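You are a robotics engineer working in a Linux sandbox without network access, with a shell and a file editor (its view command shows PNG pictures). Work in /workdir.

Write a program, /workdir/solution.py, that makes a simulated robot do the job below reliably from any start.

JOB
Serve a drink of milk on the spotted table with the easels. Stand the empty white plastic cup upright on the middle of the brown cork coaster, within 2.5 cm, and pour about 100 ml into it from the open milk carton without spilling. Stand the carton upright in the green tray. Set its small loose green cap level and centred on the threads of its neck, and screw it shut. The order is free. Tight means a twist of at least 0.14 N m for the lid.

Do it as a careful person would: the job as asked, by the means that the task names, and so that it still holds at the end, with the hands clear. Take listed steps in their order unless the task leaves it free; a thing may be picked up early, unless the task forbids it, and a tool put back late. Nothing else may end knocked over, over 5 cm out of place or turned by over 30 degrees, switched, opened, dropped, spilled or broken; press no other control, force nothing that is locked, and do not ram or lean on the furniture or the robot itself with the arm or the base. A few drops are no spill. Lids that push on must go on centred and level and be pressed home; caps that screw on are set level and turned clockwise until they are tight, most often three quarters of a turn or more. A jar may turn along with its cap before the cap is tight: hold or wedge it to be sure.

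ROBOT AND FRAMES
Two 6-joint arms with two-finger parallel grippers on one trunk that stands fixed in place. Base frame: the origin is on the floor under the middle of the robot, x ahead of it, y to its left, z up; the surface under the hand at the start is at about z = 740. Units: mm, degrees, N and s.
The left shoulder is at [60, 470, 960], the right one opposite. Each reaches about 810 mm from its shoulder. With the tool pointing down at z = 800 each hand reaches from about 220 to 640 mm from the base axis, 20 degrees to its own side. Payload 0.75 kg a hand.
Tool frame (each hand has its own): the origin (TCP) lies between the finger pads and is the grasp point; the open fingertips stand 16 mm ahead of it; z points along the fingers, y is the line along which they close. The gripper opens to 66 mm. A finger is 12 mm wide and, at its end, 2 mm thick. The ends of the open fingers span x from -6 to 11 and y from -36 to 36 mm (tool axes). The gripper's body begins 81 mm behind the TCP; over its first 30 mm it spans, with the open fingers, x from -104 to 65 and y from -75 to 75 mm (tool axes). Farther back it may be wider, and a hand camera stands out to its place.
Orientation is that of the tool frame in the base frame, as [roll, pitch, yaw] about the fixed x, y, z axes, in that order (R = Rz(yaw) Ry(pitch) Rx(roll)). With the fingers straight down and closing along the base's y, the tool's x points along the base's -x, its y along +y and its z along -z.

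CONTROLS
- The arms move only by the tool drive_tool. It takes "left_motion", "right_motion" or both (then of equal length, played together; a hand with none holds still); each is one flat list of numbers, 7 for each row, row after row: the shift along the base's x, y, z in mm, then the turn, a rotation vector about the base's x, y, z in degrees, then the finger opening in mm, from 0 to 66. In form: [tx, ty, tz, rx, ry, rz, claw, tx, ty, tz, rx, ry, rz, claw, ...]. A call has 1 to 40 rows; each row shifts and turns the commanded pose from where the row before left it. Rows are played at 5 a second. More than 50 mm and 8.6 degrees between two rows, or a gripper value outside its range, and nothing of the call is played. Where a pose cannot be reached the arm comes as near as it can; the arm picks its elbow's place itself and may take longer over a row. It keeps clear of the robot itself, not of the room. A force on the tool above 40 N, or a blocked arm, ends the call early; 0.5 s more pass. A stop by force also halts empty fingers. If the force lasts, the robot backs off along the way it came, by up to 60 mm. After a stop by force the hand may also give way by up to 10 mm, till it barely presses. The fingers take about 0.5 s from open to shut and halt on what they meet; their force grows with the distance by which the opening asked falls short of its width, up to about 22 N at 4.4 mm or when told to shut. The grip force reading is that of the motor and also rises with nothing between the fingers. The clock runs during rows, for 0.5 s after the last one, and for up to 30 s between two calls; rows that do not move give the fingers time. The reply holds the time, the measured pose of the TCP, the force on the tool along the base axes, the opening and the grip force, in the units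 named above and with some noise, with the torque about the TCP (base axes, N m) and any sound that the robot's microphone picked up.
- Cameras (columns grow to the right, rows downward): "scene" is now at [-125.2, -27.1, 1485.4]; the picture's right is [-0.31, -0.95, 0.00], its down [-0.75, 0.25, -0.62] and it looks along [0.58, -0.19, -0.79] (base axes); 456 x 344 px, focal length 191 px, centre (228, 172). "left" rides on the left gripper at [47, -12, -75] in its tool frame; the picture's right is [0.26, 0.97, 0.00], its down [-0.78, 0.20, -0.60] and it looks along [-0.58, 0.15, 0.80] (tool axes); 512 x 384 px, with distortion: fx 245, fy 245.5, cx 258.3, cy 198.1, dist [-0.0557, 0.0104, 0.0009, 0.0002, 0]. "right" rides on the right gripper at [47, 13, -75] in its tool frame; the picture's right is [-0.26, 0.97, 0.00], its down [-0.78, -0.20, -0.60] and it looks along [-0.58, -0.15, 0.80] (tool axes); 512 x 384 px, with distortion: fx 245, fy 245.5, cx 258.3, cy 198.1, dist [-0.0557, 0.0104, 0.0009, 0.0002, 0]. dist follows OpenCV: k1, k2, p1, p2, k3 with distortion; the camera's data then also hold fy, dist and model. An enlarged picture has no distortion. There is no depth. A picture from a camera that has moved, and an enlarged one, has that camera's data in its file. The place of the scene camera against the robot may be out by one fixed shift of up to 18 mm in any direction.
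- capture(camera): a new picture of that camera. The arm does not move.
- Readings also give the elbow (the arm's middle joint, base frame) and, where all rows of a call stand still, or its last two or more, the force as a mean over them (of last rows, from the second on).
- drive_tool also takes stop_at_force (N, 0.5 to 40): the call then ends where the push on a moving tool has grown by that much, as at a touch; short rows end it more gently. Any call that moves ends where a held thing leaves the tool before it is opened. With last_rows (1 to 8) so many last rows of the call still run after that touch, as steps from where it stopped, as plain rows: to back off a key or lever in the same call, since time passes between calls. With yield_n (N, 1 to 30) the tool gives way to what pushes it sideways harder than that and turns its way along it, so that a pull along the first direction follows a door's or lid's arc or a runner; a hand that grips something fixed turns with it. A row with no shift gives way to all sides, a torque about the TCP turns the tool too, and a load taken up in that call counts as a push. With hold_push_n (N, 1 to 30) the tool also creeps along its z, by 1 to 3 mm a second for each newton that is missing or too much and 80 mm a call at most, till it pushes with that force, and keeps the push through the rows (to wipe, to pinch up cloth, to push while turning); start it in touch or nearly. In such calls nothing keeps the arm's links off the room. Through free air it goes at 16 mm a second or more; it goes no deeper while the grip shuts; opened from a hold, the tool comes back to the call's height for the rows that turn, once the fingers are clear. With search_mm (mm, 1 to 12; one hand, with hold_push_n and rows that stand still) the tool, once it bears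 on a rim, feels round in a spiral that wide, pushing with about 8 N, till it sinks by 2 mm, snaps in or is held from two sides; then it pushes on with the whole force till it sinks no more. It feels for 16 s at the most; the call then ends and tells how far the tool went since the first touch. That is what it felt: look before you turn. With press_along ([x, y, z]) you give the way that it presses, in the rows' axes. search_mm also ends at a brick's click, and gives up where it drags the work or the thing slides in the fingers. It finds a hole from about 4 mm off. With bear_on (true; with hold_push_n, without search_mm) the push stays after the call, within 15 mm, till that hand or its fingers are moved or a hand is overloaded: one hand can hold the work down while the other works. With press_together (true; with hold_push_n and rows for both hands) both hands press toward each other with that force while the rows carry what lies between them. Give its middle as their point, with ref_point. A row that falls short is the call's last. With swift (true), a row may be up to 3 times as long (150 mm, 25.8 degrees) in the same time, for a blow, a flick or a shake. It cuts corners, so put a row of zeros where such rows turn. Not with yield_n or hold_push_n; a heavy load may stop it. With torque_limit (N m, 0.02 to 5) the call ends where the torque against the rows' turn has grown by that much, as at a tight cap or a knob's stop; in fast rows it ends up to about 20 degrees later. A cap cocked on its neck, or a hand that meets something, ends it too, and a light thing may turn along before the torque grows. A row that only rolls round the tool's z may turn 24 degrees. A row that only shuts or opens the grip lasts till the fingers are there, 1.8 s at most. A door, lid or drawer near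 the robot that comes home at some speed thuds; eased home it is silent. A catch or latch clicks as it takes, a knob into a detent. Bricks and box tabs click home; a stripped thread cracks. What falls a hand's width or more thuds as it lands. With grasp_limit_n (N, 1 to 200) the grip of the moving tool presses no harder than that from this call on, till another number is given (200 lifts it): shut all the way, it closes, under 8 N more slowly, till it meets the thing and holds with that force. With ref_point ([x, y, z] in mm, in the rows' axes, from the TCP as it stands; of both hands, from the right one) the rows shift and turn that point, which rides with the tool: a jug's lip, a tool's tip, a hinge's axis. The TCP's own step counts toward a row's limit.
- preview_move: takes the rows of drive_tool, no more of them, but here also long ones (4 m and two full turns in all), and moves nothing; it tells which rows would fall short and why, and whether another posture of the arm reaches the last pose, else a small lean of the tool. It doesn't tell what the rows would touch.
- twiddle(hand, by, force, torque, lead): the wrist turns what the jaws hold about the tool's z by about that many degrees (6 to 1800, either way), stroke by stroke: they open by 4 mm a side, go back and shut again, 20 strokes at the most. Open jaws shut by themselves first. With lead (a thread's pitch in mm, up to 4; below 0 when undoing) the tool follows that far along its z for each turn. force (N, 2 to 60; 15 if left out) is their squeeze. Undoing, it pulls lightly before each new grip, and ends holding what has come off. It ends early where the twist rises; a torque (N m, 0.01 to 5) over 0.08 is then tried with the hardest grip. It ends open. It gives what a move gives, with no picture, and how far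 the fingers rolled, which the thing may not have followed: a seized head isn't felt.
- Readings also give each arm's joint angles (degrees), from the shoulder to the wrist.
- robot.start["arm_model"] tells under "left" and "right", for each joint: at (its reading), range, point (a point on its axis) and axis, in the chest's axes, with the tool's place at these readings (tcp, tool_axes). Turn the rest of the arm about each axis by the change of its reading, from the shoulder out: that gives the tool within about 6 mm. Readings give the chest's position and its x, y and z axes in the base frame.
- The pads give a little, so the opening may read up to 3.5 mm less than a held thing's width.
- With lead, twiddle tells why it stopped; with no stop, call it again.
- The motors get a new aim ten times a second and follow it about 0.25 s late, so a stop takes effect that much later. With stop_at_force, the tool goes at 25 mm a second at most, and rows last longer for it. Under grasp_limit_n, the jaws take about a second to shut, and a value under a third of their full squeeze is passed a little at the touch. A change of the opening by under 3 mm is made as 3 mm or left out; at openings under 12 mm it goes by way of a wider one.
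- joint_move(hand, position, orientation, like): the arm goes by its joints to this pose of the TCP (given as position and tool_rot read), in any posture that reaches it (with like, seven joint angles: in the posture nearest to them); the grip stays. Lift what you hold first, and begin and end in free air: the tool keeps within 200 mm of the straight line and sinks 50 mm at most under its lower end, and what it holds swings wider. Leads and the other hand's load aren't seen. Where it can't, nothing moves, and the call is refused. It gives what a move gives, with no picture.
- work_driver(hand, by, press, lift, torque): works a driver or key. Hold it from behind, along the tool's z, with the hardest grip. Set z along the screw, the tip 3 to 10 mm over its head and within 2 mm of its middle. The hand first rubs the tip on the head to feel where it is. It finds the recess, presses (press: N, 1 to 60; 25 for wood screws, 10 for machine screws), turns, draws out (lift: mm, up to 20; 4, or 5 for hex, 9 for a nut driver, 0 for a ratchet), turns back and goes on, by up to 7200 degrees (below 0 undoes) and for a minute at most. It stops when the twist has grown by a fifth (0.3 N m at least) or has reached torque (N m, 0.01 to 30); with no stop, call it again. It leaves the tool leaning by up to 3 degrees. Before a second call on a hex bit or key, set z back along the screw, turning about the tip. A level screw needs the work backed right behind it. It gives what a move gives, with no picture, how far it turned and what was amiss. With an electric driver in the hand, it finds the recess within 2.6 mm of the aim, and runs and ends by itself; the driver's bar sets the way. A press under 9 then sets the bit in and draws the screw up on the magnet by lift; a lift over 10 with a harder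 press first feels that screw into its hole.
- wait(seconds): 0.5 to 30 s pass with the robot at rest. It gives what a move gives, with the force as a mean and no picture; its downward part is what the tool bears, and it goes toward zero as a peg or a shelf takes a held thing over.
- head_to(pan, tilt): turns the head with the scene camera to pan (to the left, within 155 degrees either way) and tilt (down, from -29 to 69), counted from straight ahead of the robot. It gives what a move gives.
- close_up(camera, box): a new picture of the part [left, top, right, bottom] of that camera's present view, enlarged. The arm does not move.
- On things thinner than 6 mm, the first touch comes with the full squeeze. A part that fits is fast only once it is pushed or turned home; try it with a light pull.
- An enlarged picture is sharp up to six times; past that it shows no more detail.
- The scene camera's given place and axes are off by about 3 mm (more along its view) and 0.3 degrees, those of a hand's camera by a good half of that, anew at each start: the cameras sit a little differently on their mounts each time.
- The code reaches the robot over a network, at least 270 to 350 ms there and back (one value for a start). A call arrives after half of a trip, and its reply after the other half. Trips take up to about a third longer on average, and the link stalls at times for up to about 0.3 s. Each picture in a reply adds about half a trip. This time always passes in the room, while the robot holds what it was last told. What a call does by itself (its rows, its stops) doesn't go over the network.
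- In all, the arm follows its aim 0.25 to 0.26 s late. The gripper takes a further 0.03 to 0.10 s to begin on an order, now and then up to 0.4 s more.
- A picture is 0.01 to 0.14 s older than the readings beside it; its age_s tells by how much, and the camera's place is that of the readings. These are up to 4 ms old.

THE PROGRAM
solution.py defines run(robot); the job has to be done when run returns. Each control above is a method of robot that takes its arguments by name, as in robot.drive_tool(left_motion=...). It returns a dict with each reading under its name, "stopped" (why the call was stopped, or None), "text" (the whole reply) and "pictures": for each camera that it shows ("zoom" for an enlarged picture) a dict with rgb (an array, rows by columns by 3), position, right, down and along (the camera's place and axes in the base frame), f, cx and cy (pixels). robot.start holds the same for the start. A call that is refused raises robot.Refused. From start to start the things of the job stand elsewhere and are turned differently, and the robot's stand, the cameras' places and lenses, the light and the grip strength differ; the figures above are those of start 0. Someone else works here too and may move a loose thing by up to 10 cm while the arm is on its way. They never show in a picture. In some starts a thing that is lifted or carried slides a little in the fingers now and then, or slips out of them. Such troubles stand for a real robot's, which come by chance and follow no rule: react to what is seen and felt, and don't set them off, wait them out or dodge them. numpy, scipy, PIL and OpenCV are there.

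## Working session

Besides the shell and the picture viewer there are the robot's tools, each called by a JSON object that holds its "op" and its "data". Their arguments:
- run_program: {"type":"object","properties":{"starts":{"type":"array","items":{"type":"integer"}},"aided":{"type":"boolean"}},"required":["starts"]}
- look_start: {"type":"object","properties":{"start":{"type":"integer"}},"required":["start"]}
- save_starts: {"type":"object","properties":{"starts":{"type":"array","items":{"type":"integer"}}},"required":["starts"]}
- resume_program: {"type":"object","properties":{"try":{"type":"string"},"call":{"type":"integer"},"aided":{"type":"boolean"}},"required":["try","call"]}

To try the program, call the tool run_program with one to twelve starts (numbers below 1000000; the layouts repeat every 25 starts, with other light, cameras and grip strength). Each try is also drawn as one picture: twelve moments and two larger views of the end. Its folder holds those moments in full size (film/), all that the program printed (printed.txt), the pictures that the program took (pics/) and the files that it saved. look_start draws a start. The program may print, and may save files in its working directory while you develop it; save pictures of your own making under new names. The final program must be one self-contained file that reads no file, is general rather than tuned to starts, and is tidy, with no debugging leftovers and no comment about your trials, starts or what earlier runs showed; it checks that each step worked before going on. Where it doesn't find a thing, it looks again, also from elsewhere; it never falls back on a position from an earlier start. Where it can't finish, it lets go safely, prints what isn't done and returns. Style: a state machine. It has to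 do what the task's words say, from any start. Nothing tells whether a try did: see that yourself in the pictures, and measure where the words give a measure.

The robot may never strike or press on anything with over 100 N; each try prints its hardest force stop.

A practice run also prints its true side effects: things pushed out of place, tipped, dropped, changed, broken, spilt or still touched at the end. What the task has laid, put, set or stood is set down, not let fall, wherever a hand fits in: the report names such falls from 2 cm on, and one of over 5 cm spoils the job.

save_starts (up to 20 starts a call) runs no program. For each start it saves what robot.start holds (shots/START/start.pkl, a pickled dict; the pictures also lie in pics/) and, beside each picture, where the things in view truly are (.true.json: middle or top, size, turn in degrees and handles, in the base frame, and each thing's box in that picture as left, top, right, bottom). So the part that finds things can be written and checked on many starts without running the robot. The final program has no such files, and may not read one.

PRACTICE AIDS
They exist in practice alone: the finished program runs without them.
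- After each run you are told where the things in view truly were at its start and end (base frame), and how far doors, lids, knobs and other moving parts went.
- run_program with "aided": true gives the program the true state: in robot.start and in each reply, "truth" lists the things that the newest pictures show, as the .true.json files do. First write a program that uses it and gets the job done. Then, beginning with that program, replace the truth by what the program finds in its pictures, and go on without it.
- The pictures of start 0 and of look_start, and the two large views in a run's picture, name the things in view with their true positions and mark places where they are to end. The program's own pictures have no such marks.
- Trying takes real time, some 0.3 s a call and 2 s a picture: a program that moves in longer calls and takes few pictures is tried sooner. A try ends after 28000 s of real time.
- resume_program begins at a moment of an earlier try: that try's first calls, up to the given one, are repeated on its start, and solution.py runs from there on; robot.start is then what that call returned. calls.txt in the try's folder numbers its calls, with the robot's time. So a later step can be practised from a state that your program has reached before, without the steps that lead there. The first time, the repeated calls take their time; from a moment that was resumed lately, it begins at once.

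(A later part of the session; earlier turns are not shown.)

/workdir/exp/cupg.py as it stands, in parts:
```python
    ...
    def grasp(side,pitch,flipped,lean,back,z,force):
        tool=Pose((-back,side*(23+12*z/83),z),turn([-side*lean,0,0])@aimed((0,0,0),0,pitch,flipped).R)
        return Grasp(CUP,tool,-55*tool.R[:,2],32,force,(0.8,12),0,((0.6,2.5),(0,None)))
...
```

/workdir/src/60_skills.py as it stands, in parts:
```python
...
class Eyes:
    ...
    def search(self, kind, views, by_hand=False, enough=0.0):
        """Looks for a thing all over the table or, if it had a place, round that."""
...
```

```bash
cd /workdir && grep -n "" runs/048_start202/debug.txt | sed -n 150,330p | cut -c1-200
```

```text
150:[109 228]   relax [ 0. -0.  0. -0. -0.  0.]
151:[110 230]   grip r (66,) 66.0 0.0 moved [-0.3  0.2  0. ]
152:[111 233]   go r [311.   67.7 981.6] gap [ 0.2  0.  -3.1 -0.   0.2 -0.2] calls 1 open 66.0 F [4.7 9.4 1.8]
153:[111 233] == survey cpu 56
154:[114 243]   fit CARTON confirm sh 0.91 d [ 0.7 -2.5  0.   0.  -0.  -0.7] mid [315.6  68.2 845.8] 74 0 true None
155:[115 243]   fit CUP confirm sh 0.91 d [ 0.1 -0.  -0.   0.  -0.   0.2] mid [ 413.2 -171.   781.5] 2 0 true None
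156:[115 243]   in_sight tray 0.82
157:[116 243]   fit TRAY confirm sh 0.86 d [-0.1  0.  -0.   0.   0.  -0. ] mid [348.5  86.5 752.5] 0 0 true None
158:[116 243]   in_sight coaster 0.72
159:[117 243]   fit COASTER confirm sh 0.96 d [-0.1 -0.   0.  -0.   0.  -0. ] mid [ 267.8 -185.8  742. ] 2 0 true None
160:[118 243]   fit CAP confirm sh 1.00 d [ 0. -0. -0.  0. -0. -0.] mid [306.1 216.7 745.5] 0 0 true None
161:[118 243] == take_cup cpu 57
162:[118 243]   pick right EMPTY_CUP_GRASPS[4] yaw -58 merit 25 [ 46.8  27.2 103.7 -15.7  46.6 -63.8]
163:[120 251]   sight right True [ 0.7  0.2  1.4  0.4 -0.3 -0.1]
164:[121 251]   fit CUP confirm sh 0.95 d [-0.1  0.   0.   0.  -0.  -0.4] mid [ 413.1 -171.   781.5] 1 0 true None
165:[123 255]   sight right True [ 0.   0.8 -0.1  0.1  0.1 -0. ]
166:[123 255]   fit CUP aim sh 0.56 d [-0.3  0.5  0.  -0.   0.  -0. ] mid [ 413.  -170.5  781.5] -58 0 true None
167:[124 259]   go r [ 378.  -181.5  841.1] gap [ 2.   0.3  1.2  0.2 -0.1  0. ] calls 1 open 32.1 F [-2.3 -2.2 -2.2]
168:[125 259]   sight right True [-0.1  1.5  0.   0.2  0.2  0. ]
169:[125 259]   fit CUP aim sh 0.74 d [-0.6  0.2  0.   0.  -0.   0. ] mid [ 412.4 -170.3  781.5] -58 0 true None
170:[126 263]   go r [ 383.9 -184.4  807. ] gap [ 1.5  2.5  2.4  0.4 -0.2  0.2] calls 1 open 32.1 F [-1.7 -3.1 -2.6]
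171:[127 266]   grip r (0, 14) 4.5 13.6 moved [0.4 2.1 0.6]
172:[127 266] == set_cup cpu 58
173:[127 266]   in_sight coaster 0.72
174:[128 266]   fit COASTER confirm sh 0.98 d [-0.1  0.5  0.  -0.  -0.  -0.1] mid [ 267.7 -185.3  742. ] 2 0 true None
175:[128 266]   carry merit 18  [array([ 382.9, -184.8,  827.2]), array([ 318.6, -200.1,  827.2]), array([ 254.4, -215.4,  827.2])] q [ 46.7  27.5 103.5 -15.5  46.4 -63.6] burden 9.5
176:[129 270]   go r [ 382.9 -184.8  827.2] gap [-0.7 -1.6 -2.5 -0.4  0.1  0.1] calls 1 open 4.2 F [-0.9 -1.5 -1.1]
177:[130 270]   fit CUP g sh 0.58 d [ 1.3 -0.4 -5.  -2.  -1.1 -0. ] mid [ 413.9 -166.   801.5] -58 2 true None
178:[130 270]   fit CUP g sh 0.57 d [ 1.3 -0.3  1.  -1.8 -1.  -0. ] mid [ 413.9 -165.9  801.5] -58 2 true None
179:[130 270]   fit CUP g sh 0.56 d [ 1.4 -0.4  7.8 -1.9 -1.  -0. ] mid [ 414.  -165.9  801.3] -58 2 true None
180:[130 270]   fit CUP g sh 0.43 d [-2.  -1.6  6.  -0.5  1.4  0. ] mid [ 412.3 -168.   792.4] -58 1 true None
181:[130 270]   fit CUP g sh 0.55 d [-1.2  0.1  4.9 -2.7 -0.8 -0. ] mid [ 411.5 -164.7  782.3] -58 2 true None
182:[130 270]   LEARN [-1.7  1.1 -5. ] [ 0.1  2.2 -0. ]
183:[130 270]   LOAD cup slide 3.2  tilt 2 [ 413.9 -166.   801.5] None
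184:[131 275]   go r [ 254.4 -215.4  832.2] gap [ 1.2 -1.4 -1.8 -0.4  0.1 -0.4] calls 1 open 4.2 F [-0.2  1.2  0.7]
185:[132 275]   fit CUP g sh 0.66 d [ 0.6 -0.3 -0.2 -0.5 -0.9 -0. ] mid [ 266.  -180.8  806.1] -18 3 true None
186:[132 275]   LOAD cup slide 3.2  tilt 2 [ 266.  -180.9  806.3] None
187:[132 275]   in_sight coaster 0.37
188:[133 275]   fit COASTER confirm sh 0.51 d [-0.1  0.2  0.  -0.  -0.  -0.1] mid [ 267.6 -185.1  742. ] 2 0 true None
189:[134 278]   go r [ 255.6 -216.9  823.2] gap [ 1.1  0.9  1.9  0.4 -0.3 -0.1] calls 1 open 4.2 F [ 3.5  5.5 -4.4]
190:[135 281]   go r [ 255.6 -216.9  813.7] gap [ 0.6  1.4  0.6  0.5 -0.4  0.1] calls 1 open 4.2 F [0.2 2.6 5.7]
191:[136 282]   relax [-1.5 -0.1 -0.2 -0.2  0.2 -0. ]
192:[136 282]   set [-2.8 -2.4 -1.8] None
193:[136 282] == let_go cpu 60
194:[137 283]   relax [-0.4  1.2  0.2  0.1 -0.1  0.1]
195:[138 285]   grip r (32,) 32.1 0.1 moved [-0.4 -0.1  0.1]
196:[139 288]   go r [ 244.2 -220.6  870.3] gap [-0.1 -2.7 -4.4 -0.6  0.3 -0. ] calls 1 open 32.1 F [0.  3.3 2.2]
197:[139 288] == survey cpu 60
198:[141 296]   fit CARTON confirm sh 0.94 d [-0.  0.  0.  0. -0. -0.] mid [315.6  68.3 845.8] 74 0 true None
199:[142 296]   fit CUP confirm sh 0.88 d [-0.1 -6.7  0.   0.   0.  -0.9] mid [ 264.9 -194.3  785.5] -19 0 true None
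200:[142 296]   in_sight tray 0.82
201:[143 296]   fit TRAY confirm sh 0.86 d [-0.  0. -0.  0.  0. -0.] mid [348.5  86.5 752.5] 0 0 true None
202:[143 296]   in_sight coaster 0.45
203:[144 296]   fit COASTER confirm sh 0.63 d [-0.2 -0.   0.  -0.   0.   0.2] mid [ 267.4 -185.2  742. ] 2 0 true None
204:[145 296]   fit CAP confirm sh 1.00 d [-0. -0. -0.  0. -0. -0.] mid [306.1 216.7 745.5] 0 0 true None
205:[145 296] == take_carton cpu 60
206:[145 296]   pick right SIDE_GRASPS[1] yaw 74 merit 21 [ 60.1  40.1 106.6 -20.6 -41.1  11.6]
207:[148 312]   jump r [ 22.5   0.5 117.9 -12.8  15.9  -4.7] -> [ 31.5   8.3 118.6 -14.4  -0.2  -1.8]
208:[149 313]   jump r [ 31.3   7.5 118.  -13.5   0.6  -2.8] -> [ 40.5  16.  119.2 -16.3 -16.3   1.6]
209:[151 316]   sight right False [0.5 0.7 0.8 0.2 0.1 0. ]
210:[152 316]   fit CARTON confirm sh 0.95 d [-0. -0.  0.  0. -0.  0.] mid [315.6  68.3 845.8] 74 0 true None
211:[154 320]   sight right False [ 0.6  0.8  0.9  0.2  0.1 -0. ]
212:[154 320]   fit CARTON_BODY aim sh 0.78 d [-0.7  2.7  3.7  0.   0.  -0.6] mid [314.9  71.  849.5] 73 0 true None
213:[154 320]   aimed [2.5 1.4 3.7]
214:[157 326]   go r [295.2   4.9 859.7] gap [ 0.2 -0.   0.9  0.1 -0.1  0. ] calls 3 open 66.0 F [-1.8 -1.5 -2.1]
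215:[158 326]   sight right False [0.4 0.8 1.1 0.2 0.1 0. ]
216:[158 326]   fit CARTON_BODY aim sh 0.91 d [ 0.2  0.   0.4  0.   0.  -0.1] mid [315.1  71.1 849.9] 73 0 true None
217:[158 326]   aimed [ 0.1 -0.1  0.4]
218:[159 330]   go r [301.5  25.7 854.9] gap [ 0.3 -0.7  0.3  0.3 -0.  -0.1] calls 1 open 66.0 F [-3.2 -2.6 -2.1]
219:[160 330]   sight right False [0.5 0.9 0.6 0.2 0.2 0. ]
220:[160 330]   fit CARTON_BODY aim sh 0.86 d [-0.9 -0.4  0.9  0.   0.   1.4] mid [314.1  70.6 850.8] 75 0 true None
221:[160 330]   aimed [-0.7  0.8  1. ]
222:[161 334]   go r [312.2  63.9 846.1] gap [-0.7 -0.3 -0.1 -0.2  0.   0.2] calls 1 open 66.0 F [-1.3 -3.3 -0.4]
223:[162 335]   grip r (0, 200) 60.3 33.2 moved [0.1 0.  0.1]
224:[162 335]   in_sight carton 0.82
225:[163 335]   fit CARTON confirm sh 0.94 d [-0.1 -0.   0.   0.  -0.   0.7] mid [315.5  68.2 845.8] 75 0 true None
226:[163 335] == pour cpu 66
227:[163 335]   carry merit 24  [array([313. ,  64.3, 909.2]), array([411.2, -42. , 895.6]), array([ 373.5, -181.7,  882. ])] q [ 60.   39.6 106.2 -21.9 -40.6  12.7] burden 11.4
228:[165 342]   go r [313.   64.3 909.2] gap [ 1.4  0.9  1.9  0.4  0.2 -0.4] calls 2 open 60.3 F [ 2.   3.8 -9.8]
229:[166 342]   fit CARTON_BODY loadpou sh 0.32 d [ 0.2 -0.9  0.   0.4 -0.1  0. ] mid [313.2  69.  912.4] 75 0 true None
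230:[167 342]   fit CARTON g sh 0.94 d [-0.9 -2.6 -3.8  0.4 -0.1 -0.2] mid [312.1  67.4 908.7] 75 0 true None
231:[167 342]   refit 0.94 [-4.   0.3 -3.8]
232:[167 342]   LEARN [ 0.   0.  -5.2] [ 0. -0. -0.]
233:[167 342]   ALIGN [ 0.  -3.5  0. ]
234:[167 342]   LOAD carton slide 5.4  tilt 0 [313.3  67.1 907.2] None
235:[168 349]   go r [ 373.5 -181.7  887.2] gap [-0.1  0.5  1.1 -0.1 -1.2  0.3] calls 1 open 61.8 F [  2.3   1.1 -11.9]
236:[169 349]   fit CARTON_BODY loadpou sh 0.19 d [ 0.8 -3.1  0.6 -1.1 -0.2 -2.3] mid [ 372.8 -173.4  887.4] 98 65 true None
237:[169 349]   LEARN [ -0.   -0.  -52.5] [ 0.  0. -0.]
238:[170 349]   fit CARTON g sh 0.12 d [ 6.7 -0.2  1.2  0.   0.4  0. ] mid [ 426.4 -166.9  866.1] 100 64 true None
239:[170 349]   fit CARTON g sh 0.12 d [ 4.3  0.7  0.4 -0.   0.2 -0. ] mid [ 429.2 -164.9  862.6] 100 64 true None
240:[170 349]   fit CARTON g sh 0.13 d [ 0.6 -0.7  0.9  0.   0.1  0.1] mid [ 431.7 -165.3  859.9] 100 65 true None
241:[170 349]   fit CARTON g sh 0.13 d [-2.5  0.9 -0.  -0.1 -0.  -0. ] mid [ 434.7 -162.4  855.7] 100 65 true None
242:[170 349]   fit CARTON g sh 0.11 d [-4.5 -0.8  0.   0.1 -0.2 -0.1] mid [ 440.5 -162.8  851.7] 100 65 true None
243:[170 349]   refit 0.12 [-1.6 -5.1 -5.4]
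244:[170 349]   LOAD carton slide 57.9 SLID tilt 65 [ 419.4 -166.6  864.4] None
245:[170 349] == set_carton cpu 68
246:[170 349]   carry merit 25  [array([ 373.4, -181.2,  906.7]), array([343.2, -58.5, 936.8]), array([313. ,  64.3, 966.9])] q [ 18.1  29.8 128.9 -70.1 -75.4 -45.3] burden 8.2
247:[171 353]   go r [ 373.4 -181.2  906.7] gap [ 1.3  0.9  0.7  0.3 -0.3  0.1] calls 1 open 61.8 F [-3.5  0.1 -5.3]
248:[172 353]   fit CARTON_BODY loadset sh 0.07 d [-0.8 -0.3 -1.8  1.2  0.2  2.5] mid [ 417.5 -171.2  881.7] 102 64 true None
249:[173 353]   fit CARTON g sh 0.14 d [ 6.6 -0.7  1.6  0.   0.4  0.1] mid [ 424.3 -167.2  885.8] 100 64 true None
250:[173 353]   fit CARTON g sh 0.12 d [ 4.6  1.2  0.4 -0.1  0.3 -0. ] mid [ 427.5 -164.   881.7] 100 64 true None
251:[173 353]   fit CARTON g sh 0.12 d [ 0.6 -0.2  1.1 -0.1  0.2  0.1] mid [ 429.7 -164.5  879.3] 100 64 true None
252:[173 353]   fit CARTON g sh 0.11 d [-2.8 -1.7  1.6 -0.   0.1  0.2] mid [ 432.4 -165.   876.6] 100 64 true None
253:[173 353]   fit CARTON g sh 0.12 d [-2.8 -0.2 -0.3  0.1 -0.1 -0.1] mid [ 440.2 -161.7  870.4] 100 64 true None
254:[173 353]   LOAD carton slide 57.9 SLID tilt 64 [ 417.4 -166.2  883.5] None
255:[174 360]   go r [313.   64.3 966.9] gap [-0.9 -0.1 -2.9 -0.1  0.6 -0.1] calls 1 open 60.0 F [-0.5 -3.3 -6.8]
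256:[175 360]   fit CARTON_BODY loadset sh 0.09 d [-1.9 -0.9 -0.   2.2 -0.6  0. ] mid [313.4  67.  917.3] 75 3 true None
257:[176 360]   fit CARTON g sh 0.15 d [ 0.2  2.2  3.3 -0.2  0.   0. ] mid [316.6  74.3 920.8] 75 1 true None
258:[176 360]   fit CARTON g sh 0.08 d [ 0.8 -0.3  3.4  0.   0.   0. ] mid [317.3  71.5 914.8] 75 1 true None
259:[176 360]   fit CARTON g sh 0.09 d [ 1.3 -0.3  5.   0.   0.1  0. ] mid [318.   71.4 909.5] 75 1 true None
260:[176 360]   fit CARTON g sh 0.07 d [ 1.3  2.1  6.2 -0.2  0.1  0. ] mid [318.1  74.3 903.7] 75 0 true None
261:[176 360]   fit CARTON g sh 0.02 d [-0.2  0.8 -0.1 -0.1 -0.   0. ] mid [316.4  72.8 888.3] 75 1 true None
262:[176 360]   LOAD carton slide 57.9 SLID tilt 1 [316.4  71.8 917.4] None
263:[176 360]   in_sight tray 0.68
264:[177 360]   fit TRAY confirm sh 0.01 d [-0.  -1.5 -0.   0.   0.  -1.7] mid [348.5  85.1 752.5] -2 0 true None
265:[179 360]   search tray None
266:[180 367]   go r [313.   64.3 907.9] gap [ 0.2 -0.8 -4.6 -0.4  0.6 -0.3] calls 1 open 60.0 F [-1.7 -3.9 -6.2]
267:[181 370]   go r [312.8  65.1 893.9] gap [ -0.4  -3.3 -16.1  -1.7   1.1  -0.3] calls 1 open 60.0 F [-5.1 -8.7  8.4]
268:[182 371]   relax [-1.   0.6 -0.6 -0.1 -0.3  0.3]
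269:[182 371]   set [ 4.3 10.  10.9] None
270:[182 371] == let_go cpu 70
271:[183 372]   relax [-0.2 -0.1 -0.2 -0.1 -0.1  0.1]
272:[184 374]   grip r (66,) 66.0 0.0 moved [-0.9  0.2  0.1]
273:[185 378]   go r [296.3   8.3 921.5] gap [-2.  -0.9 -0.8 -0.4  0.2  0.3] calls 1 open 66.0 F [ 3.1  5.  -2. ]
274:[185 378] == survey cpu 70
275:[187 383]   jump r [ 43.2  14.  119.  -21.4 -17.9   7.6] -> [ 21.    0.1 117.  -14.3  19.8  -3. ]
276:[189 388]   fit CARTON confirm sh 0.06 d [ 1.5  1.8  0.  -0.   0.   3.5] mid [319.8  82.6 845.8] 79 0 true None
277:[191 388]   search carton (array([326.2, 122.6, 740. ]), np.float64(0.52))
278:[192 388]   fit CARTON confirm sh 0.46 d [-4.3 -1.1 -0.   0.   0.  -3. ] mid [321.9 121.5 845.7] 93 0 true None
279:[194 395]   sight right True [-0.2  6.5  0.6 -0.1  0.1  0.3]
280:[194 395]   search carton (array([ 339.9, -131.3,  740. ]), np.float64(0.28))
281:[194 395]   fit CARTON confirm sh 0.28 d [ 0.  0. -0.  0. -0.  0.] mid [ 339.9 -131.3  841.7] 2 0 true None
282:[196 400]   sight right True [-0.8 -0.5 -0.7 -0.2  0.1  0. ]
283:[196 400]   search carton (array([296.8, -55.4, 740. ]), np.float64(0.15))
284:[196 400]   fit CARTON confirm sh 0.16 d [-0.3  0.1 -0.  -0.   0.   0.6] mid [296.6 -55.3 841.7] 11 0 true None
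285:[199 411]   sight left True [-0.1 -0.  -0.   0.1 -0.1  0. ]
286:[199 411]   search carton (array([317.2, 122.3, 740. ]), np.float64(0.22))
287:[199 411]   fit CARTON confirm sh 0.23 d [-3.7  0.6 -0.  -0.  -0.  -1.3] mid [313.5 123.  845.7] 80 0 true None
288:[201 416]   sight left True [ 0.9  0.1 -0.1  0.  -0.1  0.1]
289:[201 416]   search carton (array([325.4, 122.9, 740. ]), np.float64(0.41))
290:[201 416]   fit CARTON confirm sh 0.41 d [-3.4 -1.8 -0.   0.   0.   0.2] mid [322.1 121.1 845.7] 95 0 true None
291:[202 423] !! TROUBLE the carton can't be found
292:[202 423] == recover cpu 77
293:[204 425] == survey cpu 77
294:[206 425]   search carton (array([326.2, 122.6, 740. ]), np.float64(0.54))
295:[207 425]   fit CARTON confirm sh 0.46 d [-4.2 -1.2 -0.   0.   0.  -2.9] mid [321.9 121.4 845.7] 93 0 true None
296:[209 432]   sight right True [ 0.8  0.7  1.1  0.1 -0.2 -0. ]
297:[209 432]   search carton (array([ 336.8, -133.6,  740. ]), np.float64(0.22))
298:[209 432]   fit CARTON confirm sh 0.23 d [-0.1  0.  -0.   0.  -0.   0. ] mid [ 336.7 -133.6  841.7] 2 0 true None
299:[211 437]   sight right True [-0.8 -0.9 -0.6 -0.2  0.   0. ]
300:[211 437]   search carton (array([295.8, -55.8, 740. ]), np.float64(0.15))
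301:[211 437]   fit CARTON confirm sh 0.16 d [-0.1 -0.2 -0.   0.  -0.   0.3] mid [295.6 -56.  841.7] 11 0 true None
302:[214 448]   sight left True [-0.5  0.  -0.  -0.  -0.1  0. ]
303:[214 448]   search carton (array([417.5, 217.7, 740. ]), np.float64(0.15))
304:[214 448]   fit CARTON confirm sh 0.18 d [-1.5 -0.3 -0.   0.  -0.  -3.3] mid [416.  217.3 841.7] 104 0 true None
305:[216 453]   sight left True [ 0.5 -0.1 -0.6  0.  -0.1  0.1]
306:[216 453]   search carton (array([325. , 123.3, 740. ]), np.float64(0.42))
307:[216 453]   fit CARTON confirm sh 0.44 d [-2.5 -1.6 -0.   0.  -0.  -6.7] mid [322.5 121.7 845.7] 89 0 true None
308:[217 460] !! TROUBLE the carton can't be found
309:[217 460] == recover cpu 83
310:[219 462] == survey cpu 83
311:[221 462]   search carton (array([326.2, 122.6, 740. ]), np.float64(0.52))
312:[222 462]   fit CARTON confirm sh 0.46 d [-4.2 -1.2 -0.   0.   0.  -2.9] mid [321.9 121.4 845.7] 93 0 true None
313:[224 469]   sight right True [ 0.2  0.5  1.   0.1 -0.1 -0.1]
314:[224 469]   search carton (array([ 338.6, -133.6,  740. ]), np.float64(0.25))
315:[224 469]   fit CARTON confirm sh 0.28 d [ 1.2  0.  -0.  -0.   0.   0. ] mid [ 339.8 -133.5  841.7] 2 0 true None
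316:[226 474]   sight right True [-0.6 -0.3 -0.6 -0.2  0.  -0. ]
317:[226 474]   search carton (array([296.4, -55.1, 740. ]), np.float64(0.19))
318:[226 474]   fit CARTON confirm sh 0.18 d [-0.1 -0.2 -0.   0.  -0.   0.2] mid [296.3 -55.3 841.7] 10 0 true None
319:[229 485]   sight left True [-0.2  0.2 -0.2  0.  -0.1  0. ]
320:[229 485]   search carton (array([418. , 217.7, 740. ]), np.float64(0.15))
321:[229 485]   fit CARTON confirm sh 0.18 d [-0.5 -0.2  0.   0.  -0.  -1.5] mid [417.5 217.5 841.8] 106 0 true None
322:[231 490]   sight left True [ 0.2 -0.4 -0.3  0.  -0.1  0. ]
323:[231 490]   search carton (array([325.7, 123.2, 740. ]), np.float64(0.39))
324:[231 490]   fit CARTON confirm sh 0.45 d [-3.2 -1.5  0.   0.  -0.  -3.3] mid [322.6 121.7 845.8] 89 0 true None
325:[232 496] !! TROUBLE the carton can't be found
326:[232 496] == recover cpu 89
327:[234 499] == survey cpu 89
328:[236 499]   search carton (array([326.2, 122.7, 740. ]), np.float64(0.53))
329:[237 499]   fit CARTON confirm sh 0.46 d [-4.2 -1.5 -0.   0.   0.  -2.8] mid [322.  121.2 845.7] 93 0 true None
330:[239 506]   sight right True [ 0.5  0.6  1.1  0.2 -0.2 -0. ]
```

```bash
cd /workdir && cat tools/fr.py; python3 tools/fr.py 048_start202 165 178 4; ls view
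```

```text
exec(open('/workdir/tools/lib.py').read())
L=load(sys.argv[1]); a,b=int(sys.argv[2]),int(sys.argv[3]); n=0; ims=[];lab=[]
for e in L[1:]:
    if e[0]=='cmd': continue
    n+=1
    if a<=n<=b:
        for c,p in e[3].get('pictures',{}).items():
            if len(sys.argv)<6 or c in sys.argv[5].split(','): ims.append(cv2.resize(p['rgb'],(456,344))); lab.append(f'{n} {c}')
mont(ims,int(sys.argv[4]),labels=lab)
a.png
b.png
pours.pkl
sc0.png
sc12.png
sc18.png
sc24.png
sc6.png
```

```bash
cd /workdir && cat src/30_arm.py
```

```text
# ---------------------------------------------------------------- arms

class Chain:
    """Kinematics of one arm: waist, shoulder, elbow, forearm roll, wrist pitch, wrist roll."""

    def __init__(self, model, chest):
        points = np.array(model["point"], float)
        self.shoulder = points[1] + chest
        self.sense = np.sign(model["axis"][0][2])
        self.upper = length(points[3] - points[1])
        self.fore = length(points[5] - points[3])
        self.hand = length(model["tcp"] - points[5])
        upper = (points[3] - points[1]) @ about_z(self.sense * model["at"][0])
        self.crook = np.degrees(np.arctan2(upper[0], upper[2])) - model["at"][1]
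        self.low, self.high = np.delete(np.array(model["range"], float), 2, 0).T

    def frames(self, q):
        """Elbow, wrist and tool pose."""
        waist = about_z(self.sense * q[0])
        elbow = self.shoulder + self.upper * waist @ about_y(q[1] + self.crook)[:, 2]
        fore = waist @ about_y(q[1] + q[2])
        wrist = elbow + self.fore * fore[:, 2]
        R = fore @ about_z(self.sense * q[3]) @ about_y(q[4]) @ about_z(self.sense * q[5])
        return elbow, wrist, Pose(wrist + self.hand * R[:, 2], R)

    def tool(self, q):
        return self.frames(q)[2]

    def postures(self, pose):
        """The elbow-up joint angles for a tool pose, with the wrist either way round."""
        wrist = pose.p - self.hand * pose.R[:, 2] - self.shoulder
        span = length(wrist)
        if not abs(self.upper - self.fore) < span < self.upper + self.fore:
            return []
        lean = np.degrees(np.arctan2(length(wrist[:2]), wrist[2]))
        upper = lean - np.degrees(np.arccos((self.upper ** 2 + span ** 2 - self.fore ** 2) / (2 * self.upper * span)))
        fore = lean + np.degrees(np.arccos((self.fore ** 2 + span ** 2 - self.upper ** 2) / (2 * self.fore * span)))
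        waist = heading_of(wrist)
        M = (about_z(waist) @ about_y(fore)).T @ pose.R
        pitch = np.degrees(np.arccos(np.clip(M[2, 2], -1, 1)))
        roll, spin = heading_of(M[:, 2]), heading_of((-M[2, 0], M[2, 1]))
        arm = [self.sense * waist, upper - self.crook, fore - upper + self.crook]
        return [np.array(arm + [wrap(self.sense * (roll + flip)), sign * pitch, wrap(self.sense * (spin + flip))])
                for flip, sign in ((0, 1), (180, -1))]

    def solve(self, pose, near):
        options = [near + wrap(q - near) for q in self.postures(pose)]
        return min(options, key=lambda q: np.abs(q - near).sum()) if options else None


class Arm:
    """One arm, moved in true table coordinates.

    `error` holds what the readings lack (six joint offsets and a shift of the base), and is
    filtered from the cloth as the hand's camera sees it. `slack` and `PLAY` describe how far
    each soft joint trails its command, so that commands can lead by as much.
    """

    PLAY = np.array([0.2, 1.05, 0.5, 0.2, 0.25, 0.2])
    MARGIN = np.array([5.0, 5.0, 40.0, 5.0, 5.0, 5.0])
    FINGER = np.array([[3, 2, 11, 5], [2, 5, 0, 9], [0, 9, -18, 15], [-12, 14, -42, 17], [12, 14, -42, 17]], float)
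    BODY = np.array([[x, y, -88, 22] for x in (-10, 10) for y in (-57, -28, 0, 28, 57)]
                    + [[52, -10, -84, 15], [52, 10, -84, 15], [35, 0, -98, 16], [-48, 0, -122, 18], [-72, 0, -116, 26],
                       [-91, 0, -112, 26], [0, 0, -128, 40], [0, 0, -165, 42], [0, 0, -200, 45]], float)

    def __init__(self, robot, side):
        self.robot, self.side = robot, side
        self.chain = Chain(robot.start["arm_model"][side], np.array(robot.start["chest position"], float))
        self.error = np.zeros(9)
        self.spread = np.diag(np.array([1.1, 0.5, 0.6, 2.2, 1.6, 2.5, 15.0, 15.0, 3.0]) ** 2)
        self.slack = self.unloaded_slack = self.lead = np.zeros(6)
        self.read(robot.start)
        self.command = self.read_pose
        view = View(robot.start["pictures"][side])
        self.mount = self.given_mount = self.read_pose.inverse() @ view.pose
        fingers, share = FINGERS.fit(Pose(), [view.placed(self.mount)], (3, 3, 3, 0, 0, 0), (5, 3, 2, 1, 1))
        if share > 0.4:
            self.mount = self.mount.shifted(-fingers.p)
        self.sighted_at = None
        self.claw, self.strength, self.leniency = 66.0, 12.4, 1.0
        self.load = self.exit = None
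        self.held_back = False

    def read(self, reply):
        side = self.side
        self.read_pose = Pose(reply[side + "_position"],
                              Rotation.from_euler("xyz", reply[side + "_tool_rot"], degrees=True).as_matrix())
        coarse = np.delete(np.array(reply[side + "_joint angles"], float), 2)
        fine = self.chain.solve(self.read_pose, coarse)
        self.read_q = coarse if fine is None else np.clip(fine, coarse - 0.06, coarse + 0.06)
        self.opening = reply[side + "_opening"]
        self.twist = -np.dot(reply[side + "_ft_torque"], self.read_pose.R[:, 2])
        self.time = reply["t"]

    @property
    def q(self):
        return self.read_q + self.error[:6]

    @property
    def pose(self):
        return self.tool(self.q)

    @property
    def carried(self):
        return self.pose @ self.load.hold.inverse()

    @property
    def slide(self):
        """How far the load has slid down in the fingers."""
        return self.load.hold.p[2] - self.load.grasp.tool.p[2]

    @property
    def slipping(self):
        return self.slide > self.leniency * self.load.grasp.give

    @property
    def holds(self):
        return self.load is not None and self.load.grasp.holds(self.opening)

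    def learn(self, pose):
        """Takes the load to lie at this pose, unless that differs by no more than a fit's noise."""
        if length(self.carried.gap(pose)) > 1.8:
            self.load = self.load._replace(hold=pose.inverse() @ self.pose)

    def tool(self, q):
        return self.chain.tool(q).shifted(self.error[6:])

    def sag(self, q):
        """By how much the command has to lead each joint against the arm's weight."""
        elbow, _, tool = self.chain.frames(q)
        outward = about_z(self.chain.sense * q[0])[:, 0]
        return self.slack + [0, -0.0028 * (tool.p - self.chain.shoulder) @ outward, -0.0012 * (tool.p - elbow) @ outward, 0, 0, 0]

    def balls(self, q, opening):
        """The arm as balls (x, y, z, radius): the fingers' come first."""
        elbow, wrist, tool = self.chain.frames(q)
        hand = np.r_[self.FINGER + (0, opening / 2, 0, 0), (self.FINGER + (0, opening / 2, 0, 0)) * (1, -1, 1, 1), self.BODY]
        parts = np.linspace(0, 0.85, 6)[:, None]
        links = np.r_[elbow + parts * (wrist - elbow), elbow + parts[1:4] * (self.chain.shoulder - elbow)]
        return np.c_[np.r_[tool.apply(hand[:, :3]), links] + self.error[6:], np.r_[hand[:, 3], [40.0] * len(links)]]

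    def hulls(self):
        """The fingers, the hand's parts and the links as they stand, each as the corners of a convex body."""
        balls = self.balls(self.q, self.opening)
        corners = balls[:, None, :3] + balls[:, None, 3:] * np.r_[np.eye(3), -np.eye(3)]
        return [part.reshape(-1, 3) for part in np.split(corners, (5, 10, 23, 26, 29, 35))]

    def ease(self, path):
        """How many degrees the postures stay from the joints' limits and from a straight wrist."""
        path = np.atleast_2d(path)
        return min((path - self.chain.low - self.MARGIN).min(), (self.chain.high - 5 - path).min(), abs(path[:, 4]).min() - 8)

    def burden(self, q):
        """The shoulder's torque in N m with the carton in the hand."""
        elbow, wrist, tool = self.chain.frames(q)
        reaches = (np.array([elbow, wrist, tool.p]) - self.chain.shoulder) @ about_z(self.chain.sense * q[0])[:, 0]
        return reaches @ (8.5, 8.5, 10.0) / 1000

    def reserve(self, path, lifted=True):
        """How easily the arm takes the carton along a path, on the scale of `Room.merit`.

        The shoulder raises only so much, and a stretched arm that draws in takes its own friction for a blow.
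        """
        merits = [np.inf]
        for a, b in zip(path, path[1:]):
            rising, folding = b[1] < a[1] - 0.1, b[2] > a[2] + 0.1
            merits.append(2 * (a[2] - (56 if rising and folding else 46)))
            if rising and lifted:
                merits.append(4 + 20 * (self.strength - self.burden(a)))
        return min(merits)

    def postures(self, pose):
        return [q for q in self.chain.postures(pose.shifted(-self.error[6:])) if self.ease(q) > 0]

    def line(self, q, *poses, step=12.0):
        """Joint path from q along straight lines through the poses; None if the arm can't follow."""
        path = [q]
        for goal in poses:
            start = self.tool(path[-1])
            gap = start.gap(goal)
            count = int(max(length(gap[:3]) / step, length(gap[3:]) / (step / 3))) + 1
            for part in np.arange(1, count + 1) / count:
                q = self.chain.solve(start.towards(goal, part).shifted(-self.error[6:]), path[-1])
                if q is None or self.ease(q) < -3 or np.abs(q - path[-1]).max() > 1.6 * step:
                    return None
                path.append(q)
        return path

    # ---- sight

    def view(self, picture):
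        """A hand picture, placed by the corrected readings."""
        view = View(picture)
        fresh = self.chain.solve(view.pose @ self.given_mount.inverse(), self.read_q)
        if fresh is not None and np.abs(fresh - self.read_q).max() < 1.0:
            self.read_q = fresh
        return view.placed(self.pose @ self.mount)

    def sight(self, picture, cloth):
        """Corrects the readings by the cloth in a picture of the hand's camera; tells whether it could."""
        located = cloth.locate([self.view(picture)], *((6.0, 50.0) if self.sighted_at is None else (2.5, 30.0)))
        return located is not None and self.correct(*located)

    def correct(self, camera, spread):
        """Takes in the camera's true pose, unless it is far from what the readings allow."""
        known = self.spread
        if self.sighted_at is not None:
            moved = min(1.0, 0.15 + np.abs(self.read_q - self.sighted_at).max() / 25)
            known = known + np.diag((moved * np.array([0.2, 0.15, 0.15, 0.1, 0.15, 0.1, 0.8, 0.8, 0.8])) ** 2)
        before, H = self.error, np.zeros((6, 9))
        for _ in range(3):
            seen = self.pose @ self.mount
            H[:3, 6:] = np.eye(3)
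            for i in range(6):
                H[:, i] = seen.gap(self.tool(self.q + 0.1 * np.eye(6)[i]) @ self.mount) / 0.1
            weight = np.linalg.inv(H @ known @ H.T + spread + np.diag([0.03] * 3 + [0.003] * 3))
            miss = seen.gap(camera) + H @ (self.error - before)
            self.error = before + known @ H.T @ weight @ miss
        if miss @ weight @ miss > 60:
            self.error = before
            return False
        self.spread = known - known @ H.T @ weight @ H @ known
        self.sighted_at = self.read_q
        return True

    def align(self, shift):
        """Corrects the readings by a shift that a known thing shows."""
        self.error = self.error + np.r_[np.zeros(6), shift]
        self.spread[6:, 6:] += np.outer(shift, shift)

    # ---- motion

    def play_rows(self, rows, **options):
        reply = self.robot.drive_tool(**{self.side + "_motion": [float(x) for row in rows for x in row]}, **options)
        return self.take_reply(reply)

    def take_reply(self, reply):
        """After a stop, the robot's own aim is where the tool stands."""
        self.read(reply)
        self.held_back = "out of reach" in reply["text"]
        if reply["stopped"]:
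            self.command, self.lead = self.read_pose, np.zeros(6)
            raise Stopped(reply["stopped"])

    def drive(self, joints, sharp=6.0, free=True):
        """Plays one row for each set of true joint angles, leading each joint through its friction.

        In free air the lead is dropped at the end, lest the joints creep on, and what they fall short by is learned.
        """
        aims, last, lead = [], self.q, self.lead
        for q in joints:
            lead = np.clip(lead + sharp * (q - last), -self.PLAY, self.PLAY)
            aims.append(q - self.error[:6] + self.sag(q) + lead)
            last = q
        aims += [aims[-1]] * 2 + [aims[-1] - lead] * free
        poses = [self.command] + [self.chain.tool(aim) for aim in aims]
        rows = []
        for a, b in zip(poses, poses[1:]):
            step = a.gap(b)
            count = int(max(length(step[:3]) / 48, length(step[3:]) / 8.4)) + 1
            rows += [[*step / count, self.claw]] * count
        for first in range(0, len(rows), 40):
            self.play_rows(rows[first:first + 40])
        self.command, self.lead = poses[-1], lead * (not free)
        if self.held_back:
            self.command, self.lead = self.chain.tool(self.read_q + self.sag(self.q)), np.zeros(6)
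        if free and np.abs(last - self.q).max() > 6:
            raise Trouble("the arm has not got to where it was sent")
        if free and not self.held_back:
            short = (last - self.q) * (np.abs(lead) > 0.9 * self.PLAY)
            self.slack = np.clip(self.slack + short - 0.5 * np.clip(short, -0.5, 0.5), -3, 3)
            self.unloaded_slack = self.unloaded_slack if self.load else self.slack

    def jump(self, q):
        """Goes by the joints to a posture in free air."""
        aim = q - self.error[:6] + self.sag(q)
        pose = self.chain.tool(aim)
        self.take_reply(self.robot.joint_move(
            hand=self.side, position=pose.p.tolist(), like=np.insert(aim, 2, 0.0).tolist(),
            orientation=Rotation.from_matrix(pose.R).as_euler("xyz", degrees=True).tolist()))
        self.command, self.lead = pose, np.zeros(6)

    def follow(self, path, speed=1.0, free=True):
        """Follows a joint path, starting and ending gently. Speed 1 is about 150 mm/s."""
        path = np.array([self.q, *path[1:]])
        poses = [self.tool(q) for q in path]
        gaps = np.array([a.gap(b) for a, b in zip(poses, poses[1:])])
        cost = np.max([length(gaps[:, :3]) / 30, length(gaps[:, 3:]) / 6, np.abs(np.diff(path, axis=0)).max(1) / 9], 0)
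        along = np.r_[0, np.cumsum(cost / speed + 1e-6)]
        legs = np.linspace(0, along[-1], int(along[-1] / 30) + 2)
        for start, end in zip(legs, legs[1:]):
            count = int(end - start + min(5, 3 * np.sqrt(end - start))) + 1
            pace = np.minimum(np.minimum(np.arange(count), np.arange(count)[::-1]) + 1, 5)
            times = start + (end - start) * np.cumsum(pace) / pace.sum()
            self.drive(np.transpose([np.interp(times, along, joint) for joint in path.T]), free=free)

    def go(self, *poses, speed=1.0, within=None, free=True):
        """Takes the tool along straight lines through the poses."""
        path = self.line(self.q, *poses)
        if path is None:
            raise Trouble("the arm can't follow that way")
        self.follow(path, speed, free)
        if within:
            self.settle(poses[-1], within)

    def settle(self, goal, within, tries=6):
        """Nudges the joints through their friction until the tool stands at the goal."""
        for attempt in range(tries):
            gap = self.pose.gap(goal)
            q = self.chain.solve(goal.shifted(-self.error[6:]), self.q)
            if q is None or self.held_back or max(length(gap[:3]), length(gap[3:])) < within * (1 + 0.1 * attempt):
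                return
            self.drive([np.where(np.abs(q - self.q) > (0.06, 0.06, 0.08, 0.15, 0.15, 0.4), q, self.q)], sharp=1e3)

    def relax(self):
        """Takes the command back to where the tool stands, so that it neither bears nor presses."""
        self.lead, self.slack = np.zeros(6), self.unloaded_slack
        self.drive([self.q], free=False)

    def lower(self, distance, beyond):
        """Goes down until the hand or its load bears on something; tells whether it does."""
        start = self.pose
        for depth in distance + beyond * np.arange(1, 4):
            self.go(start.shifted(-depth * UP), speed=0.25, free=False)
            if depth - (start.p[2] - self.pose.p[2]) > 0.6 * beyond:
                return True
        return False

    def roll(self, angle):
        """Turns the tool about its own axis, and nothing else."""
        count = int(abs(angle) / 8) + 1
        step = self.command.R[:, 2] * angle / count
        self.play_rows([[0, 0, 0, *step, self.claw]] * count + [[0] * 6 + [self.claw]] * 2)
        self.command = self.command.turned(count * step)

    def grip(self, opening, force=200):
        self.claw = opening
        self.play_rows([[0] * 6 + [opening]] * 3, grasp_limit_n=force)
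```

View /workdir/view/a.png

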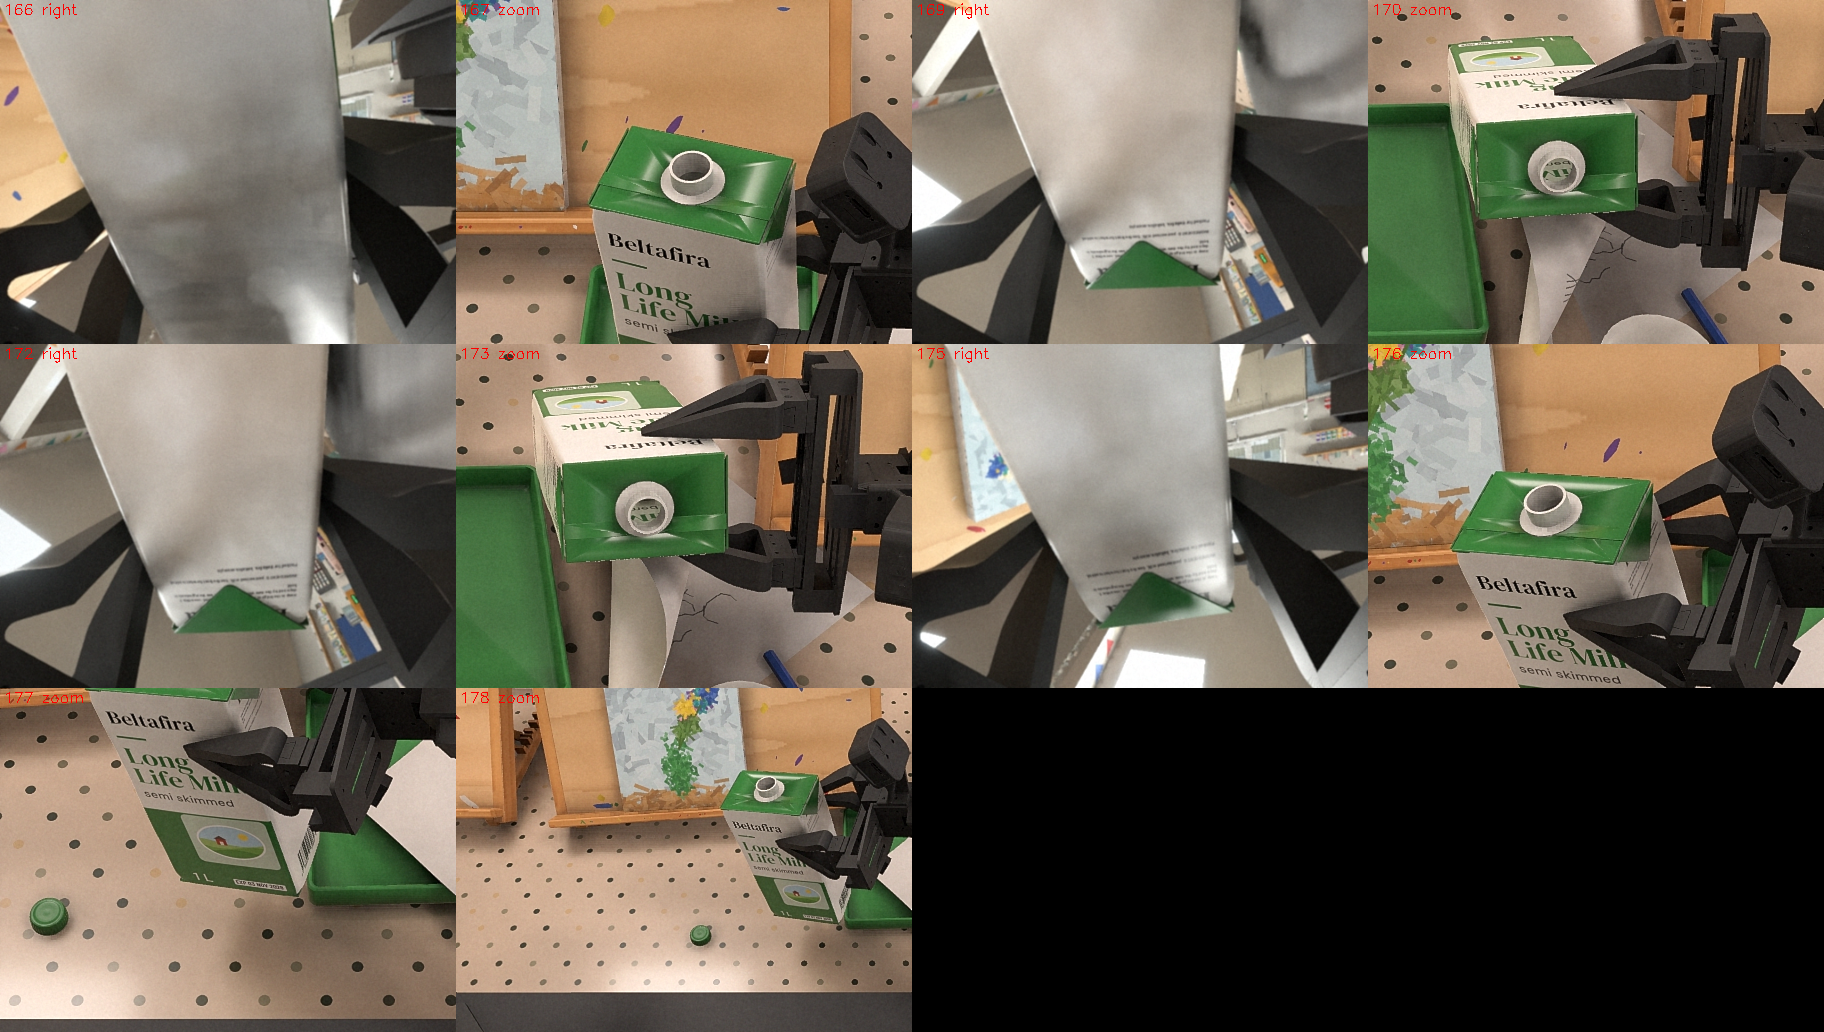

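```bash
cd /workdir && cat > tools/slides.py <<'EOF'
import re,glob,sys,collections
ev=[]
for f in sorted(glob.glob('/workdir/runs/0[34]*_start*/debug.txt')):
    name=f.split('/')[3]
    if int(name[:3])<int(sys.argv[1]): continue
    cur={}; state=''; grasp={}; lastgo=''; force={}; phase=0
    for l in open(f):
        m=re.search(r'== (\w+)',l)
        if m: state=m.group(1)
        m=re.search(r'pick (\w+) (\w+)\[',l)
        if m:
            k={'TOP':'carton','SID':'carton','EMP':'cup','FUL':'cup','CUP':'cup','CAP':'cap'}[m.group(2)[:3]]
            grasp[k]=m.group(2)[:3]; cur[k]=0; lastk=k
        m=re.search(r'grip \w \(0, \d+\) ([\d.]+) ([\d.]+)',l)
        if m and grasp: force[lastk]=float(m.group(2))
        if 'carry merit' in l: phase=0
        m=re.search(r'\[(\d+) (\d+)\].*LOAD (\w+) slide ([-\d.]+).*tilt (\d+)',l)
        if m:
            k=m.group(3); s=float(m.group(4)); phase+=1
            ev.append((name,k,grasp.get(k),state,min(phase,3),s-cur.get(k,0),force.get(k),int(m.group(5)),m.group(1)))
            cur[k]=s
by=collections.defaultdict(list)
for e in ev: by[e[1:5]].append(e)
for k,v in sorted(by.items(),key=str):
    big=sorted([e for e in v if e[5]>6],key=lambda e:-e[5])
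    print(k,len(v),' '.join(f'{e[5]:.0f}({e[0][:3]}/{e[0][9:]},F{e[6]:.0f})' for e in big[:22]))
EOF
python3 tools/slides.py 38
```

```text
Traceback (most recent call last):
  File "/workdir/tools/slides.py", line 12, in <module>
    k={'TOP':'carton','SID':'carton','EMP':'cup','FUL':'cup','CUP':'cup','CAP':'cap'}[m.group(2)[:3]]
      ~~~~~~~~~~~~~~~~~~~~~~~~~~~~~~~~~~~~~~~~~~~~~~~~~~~~~~~~~~~~~~~~~~~~~~~~~~~~~~~^^^^^^^^^^^^^^^^
KeyError: 'RIM'
```

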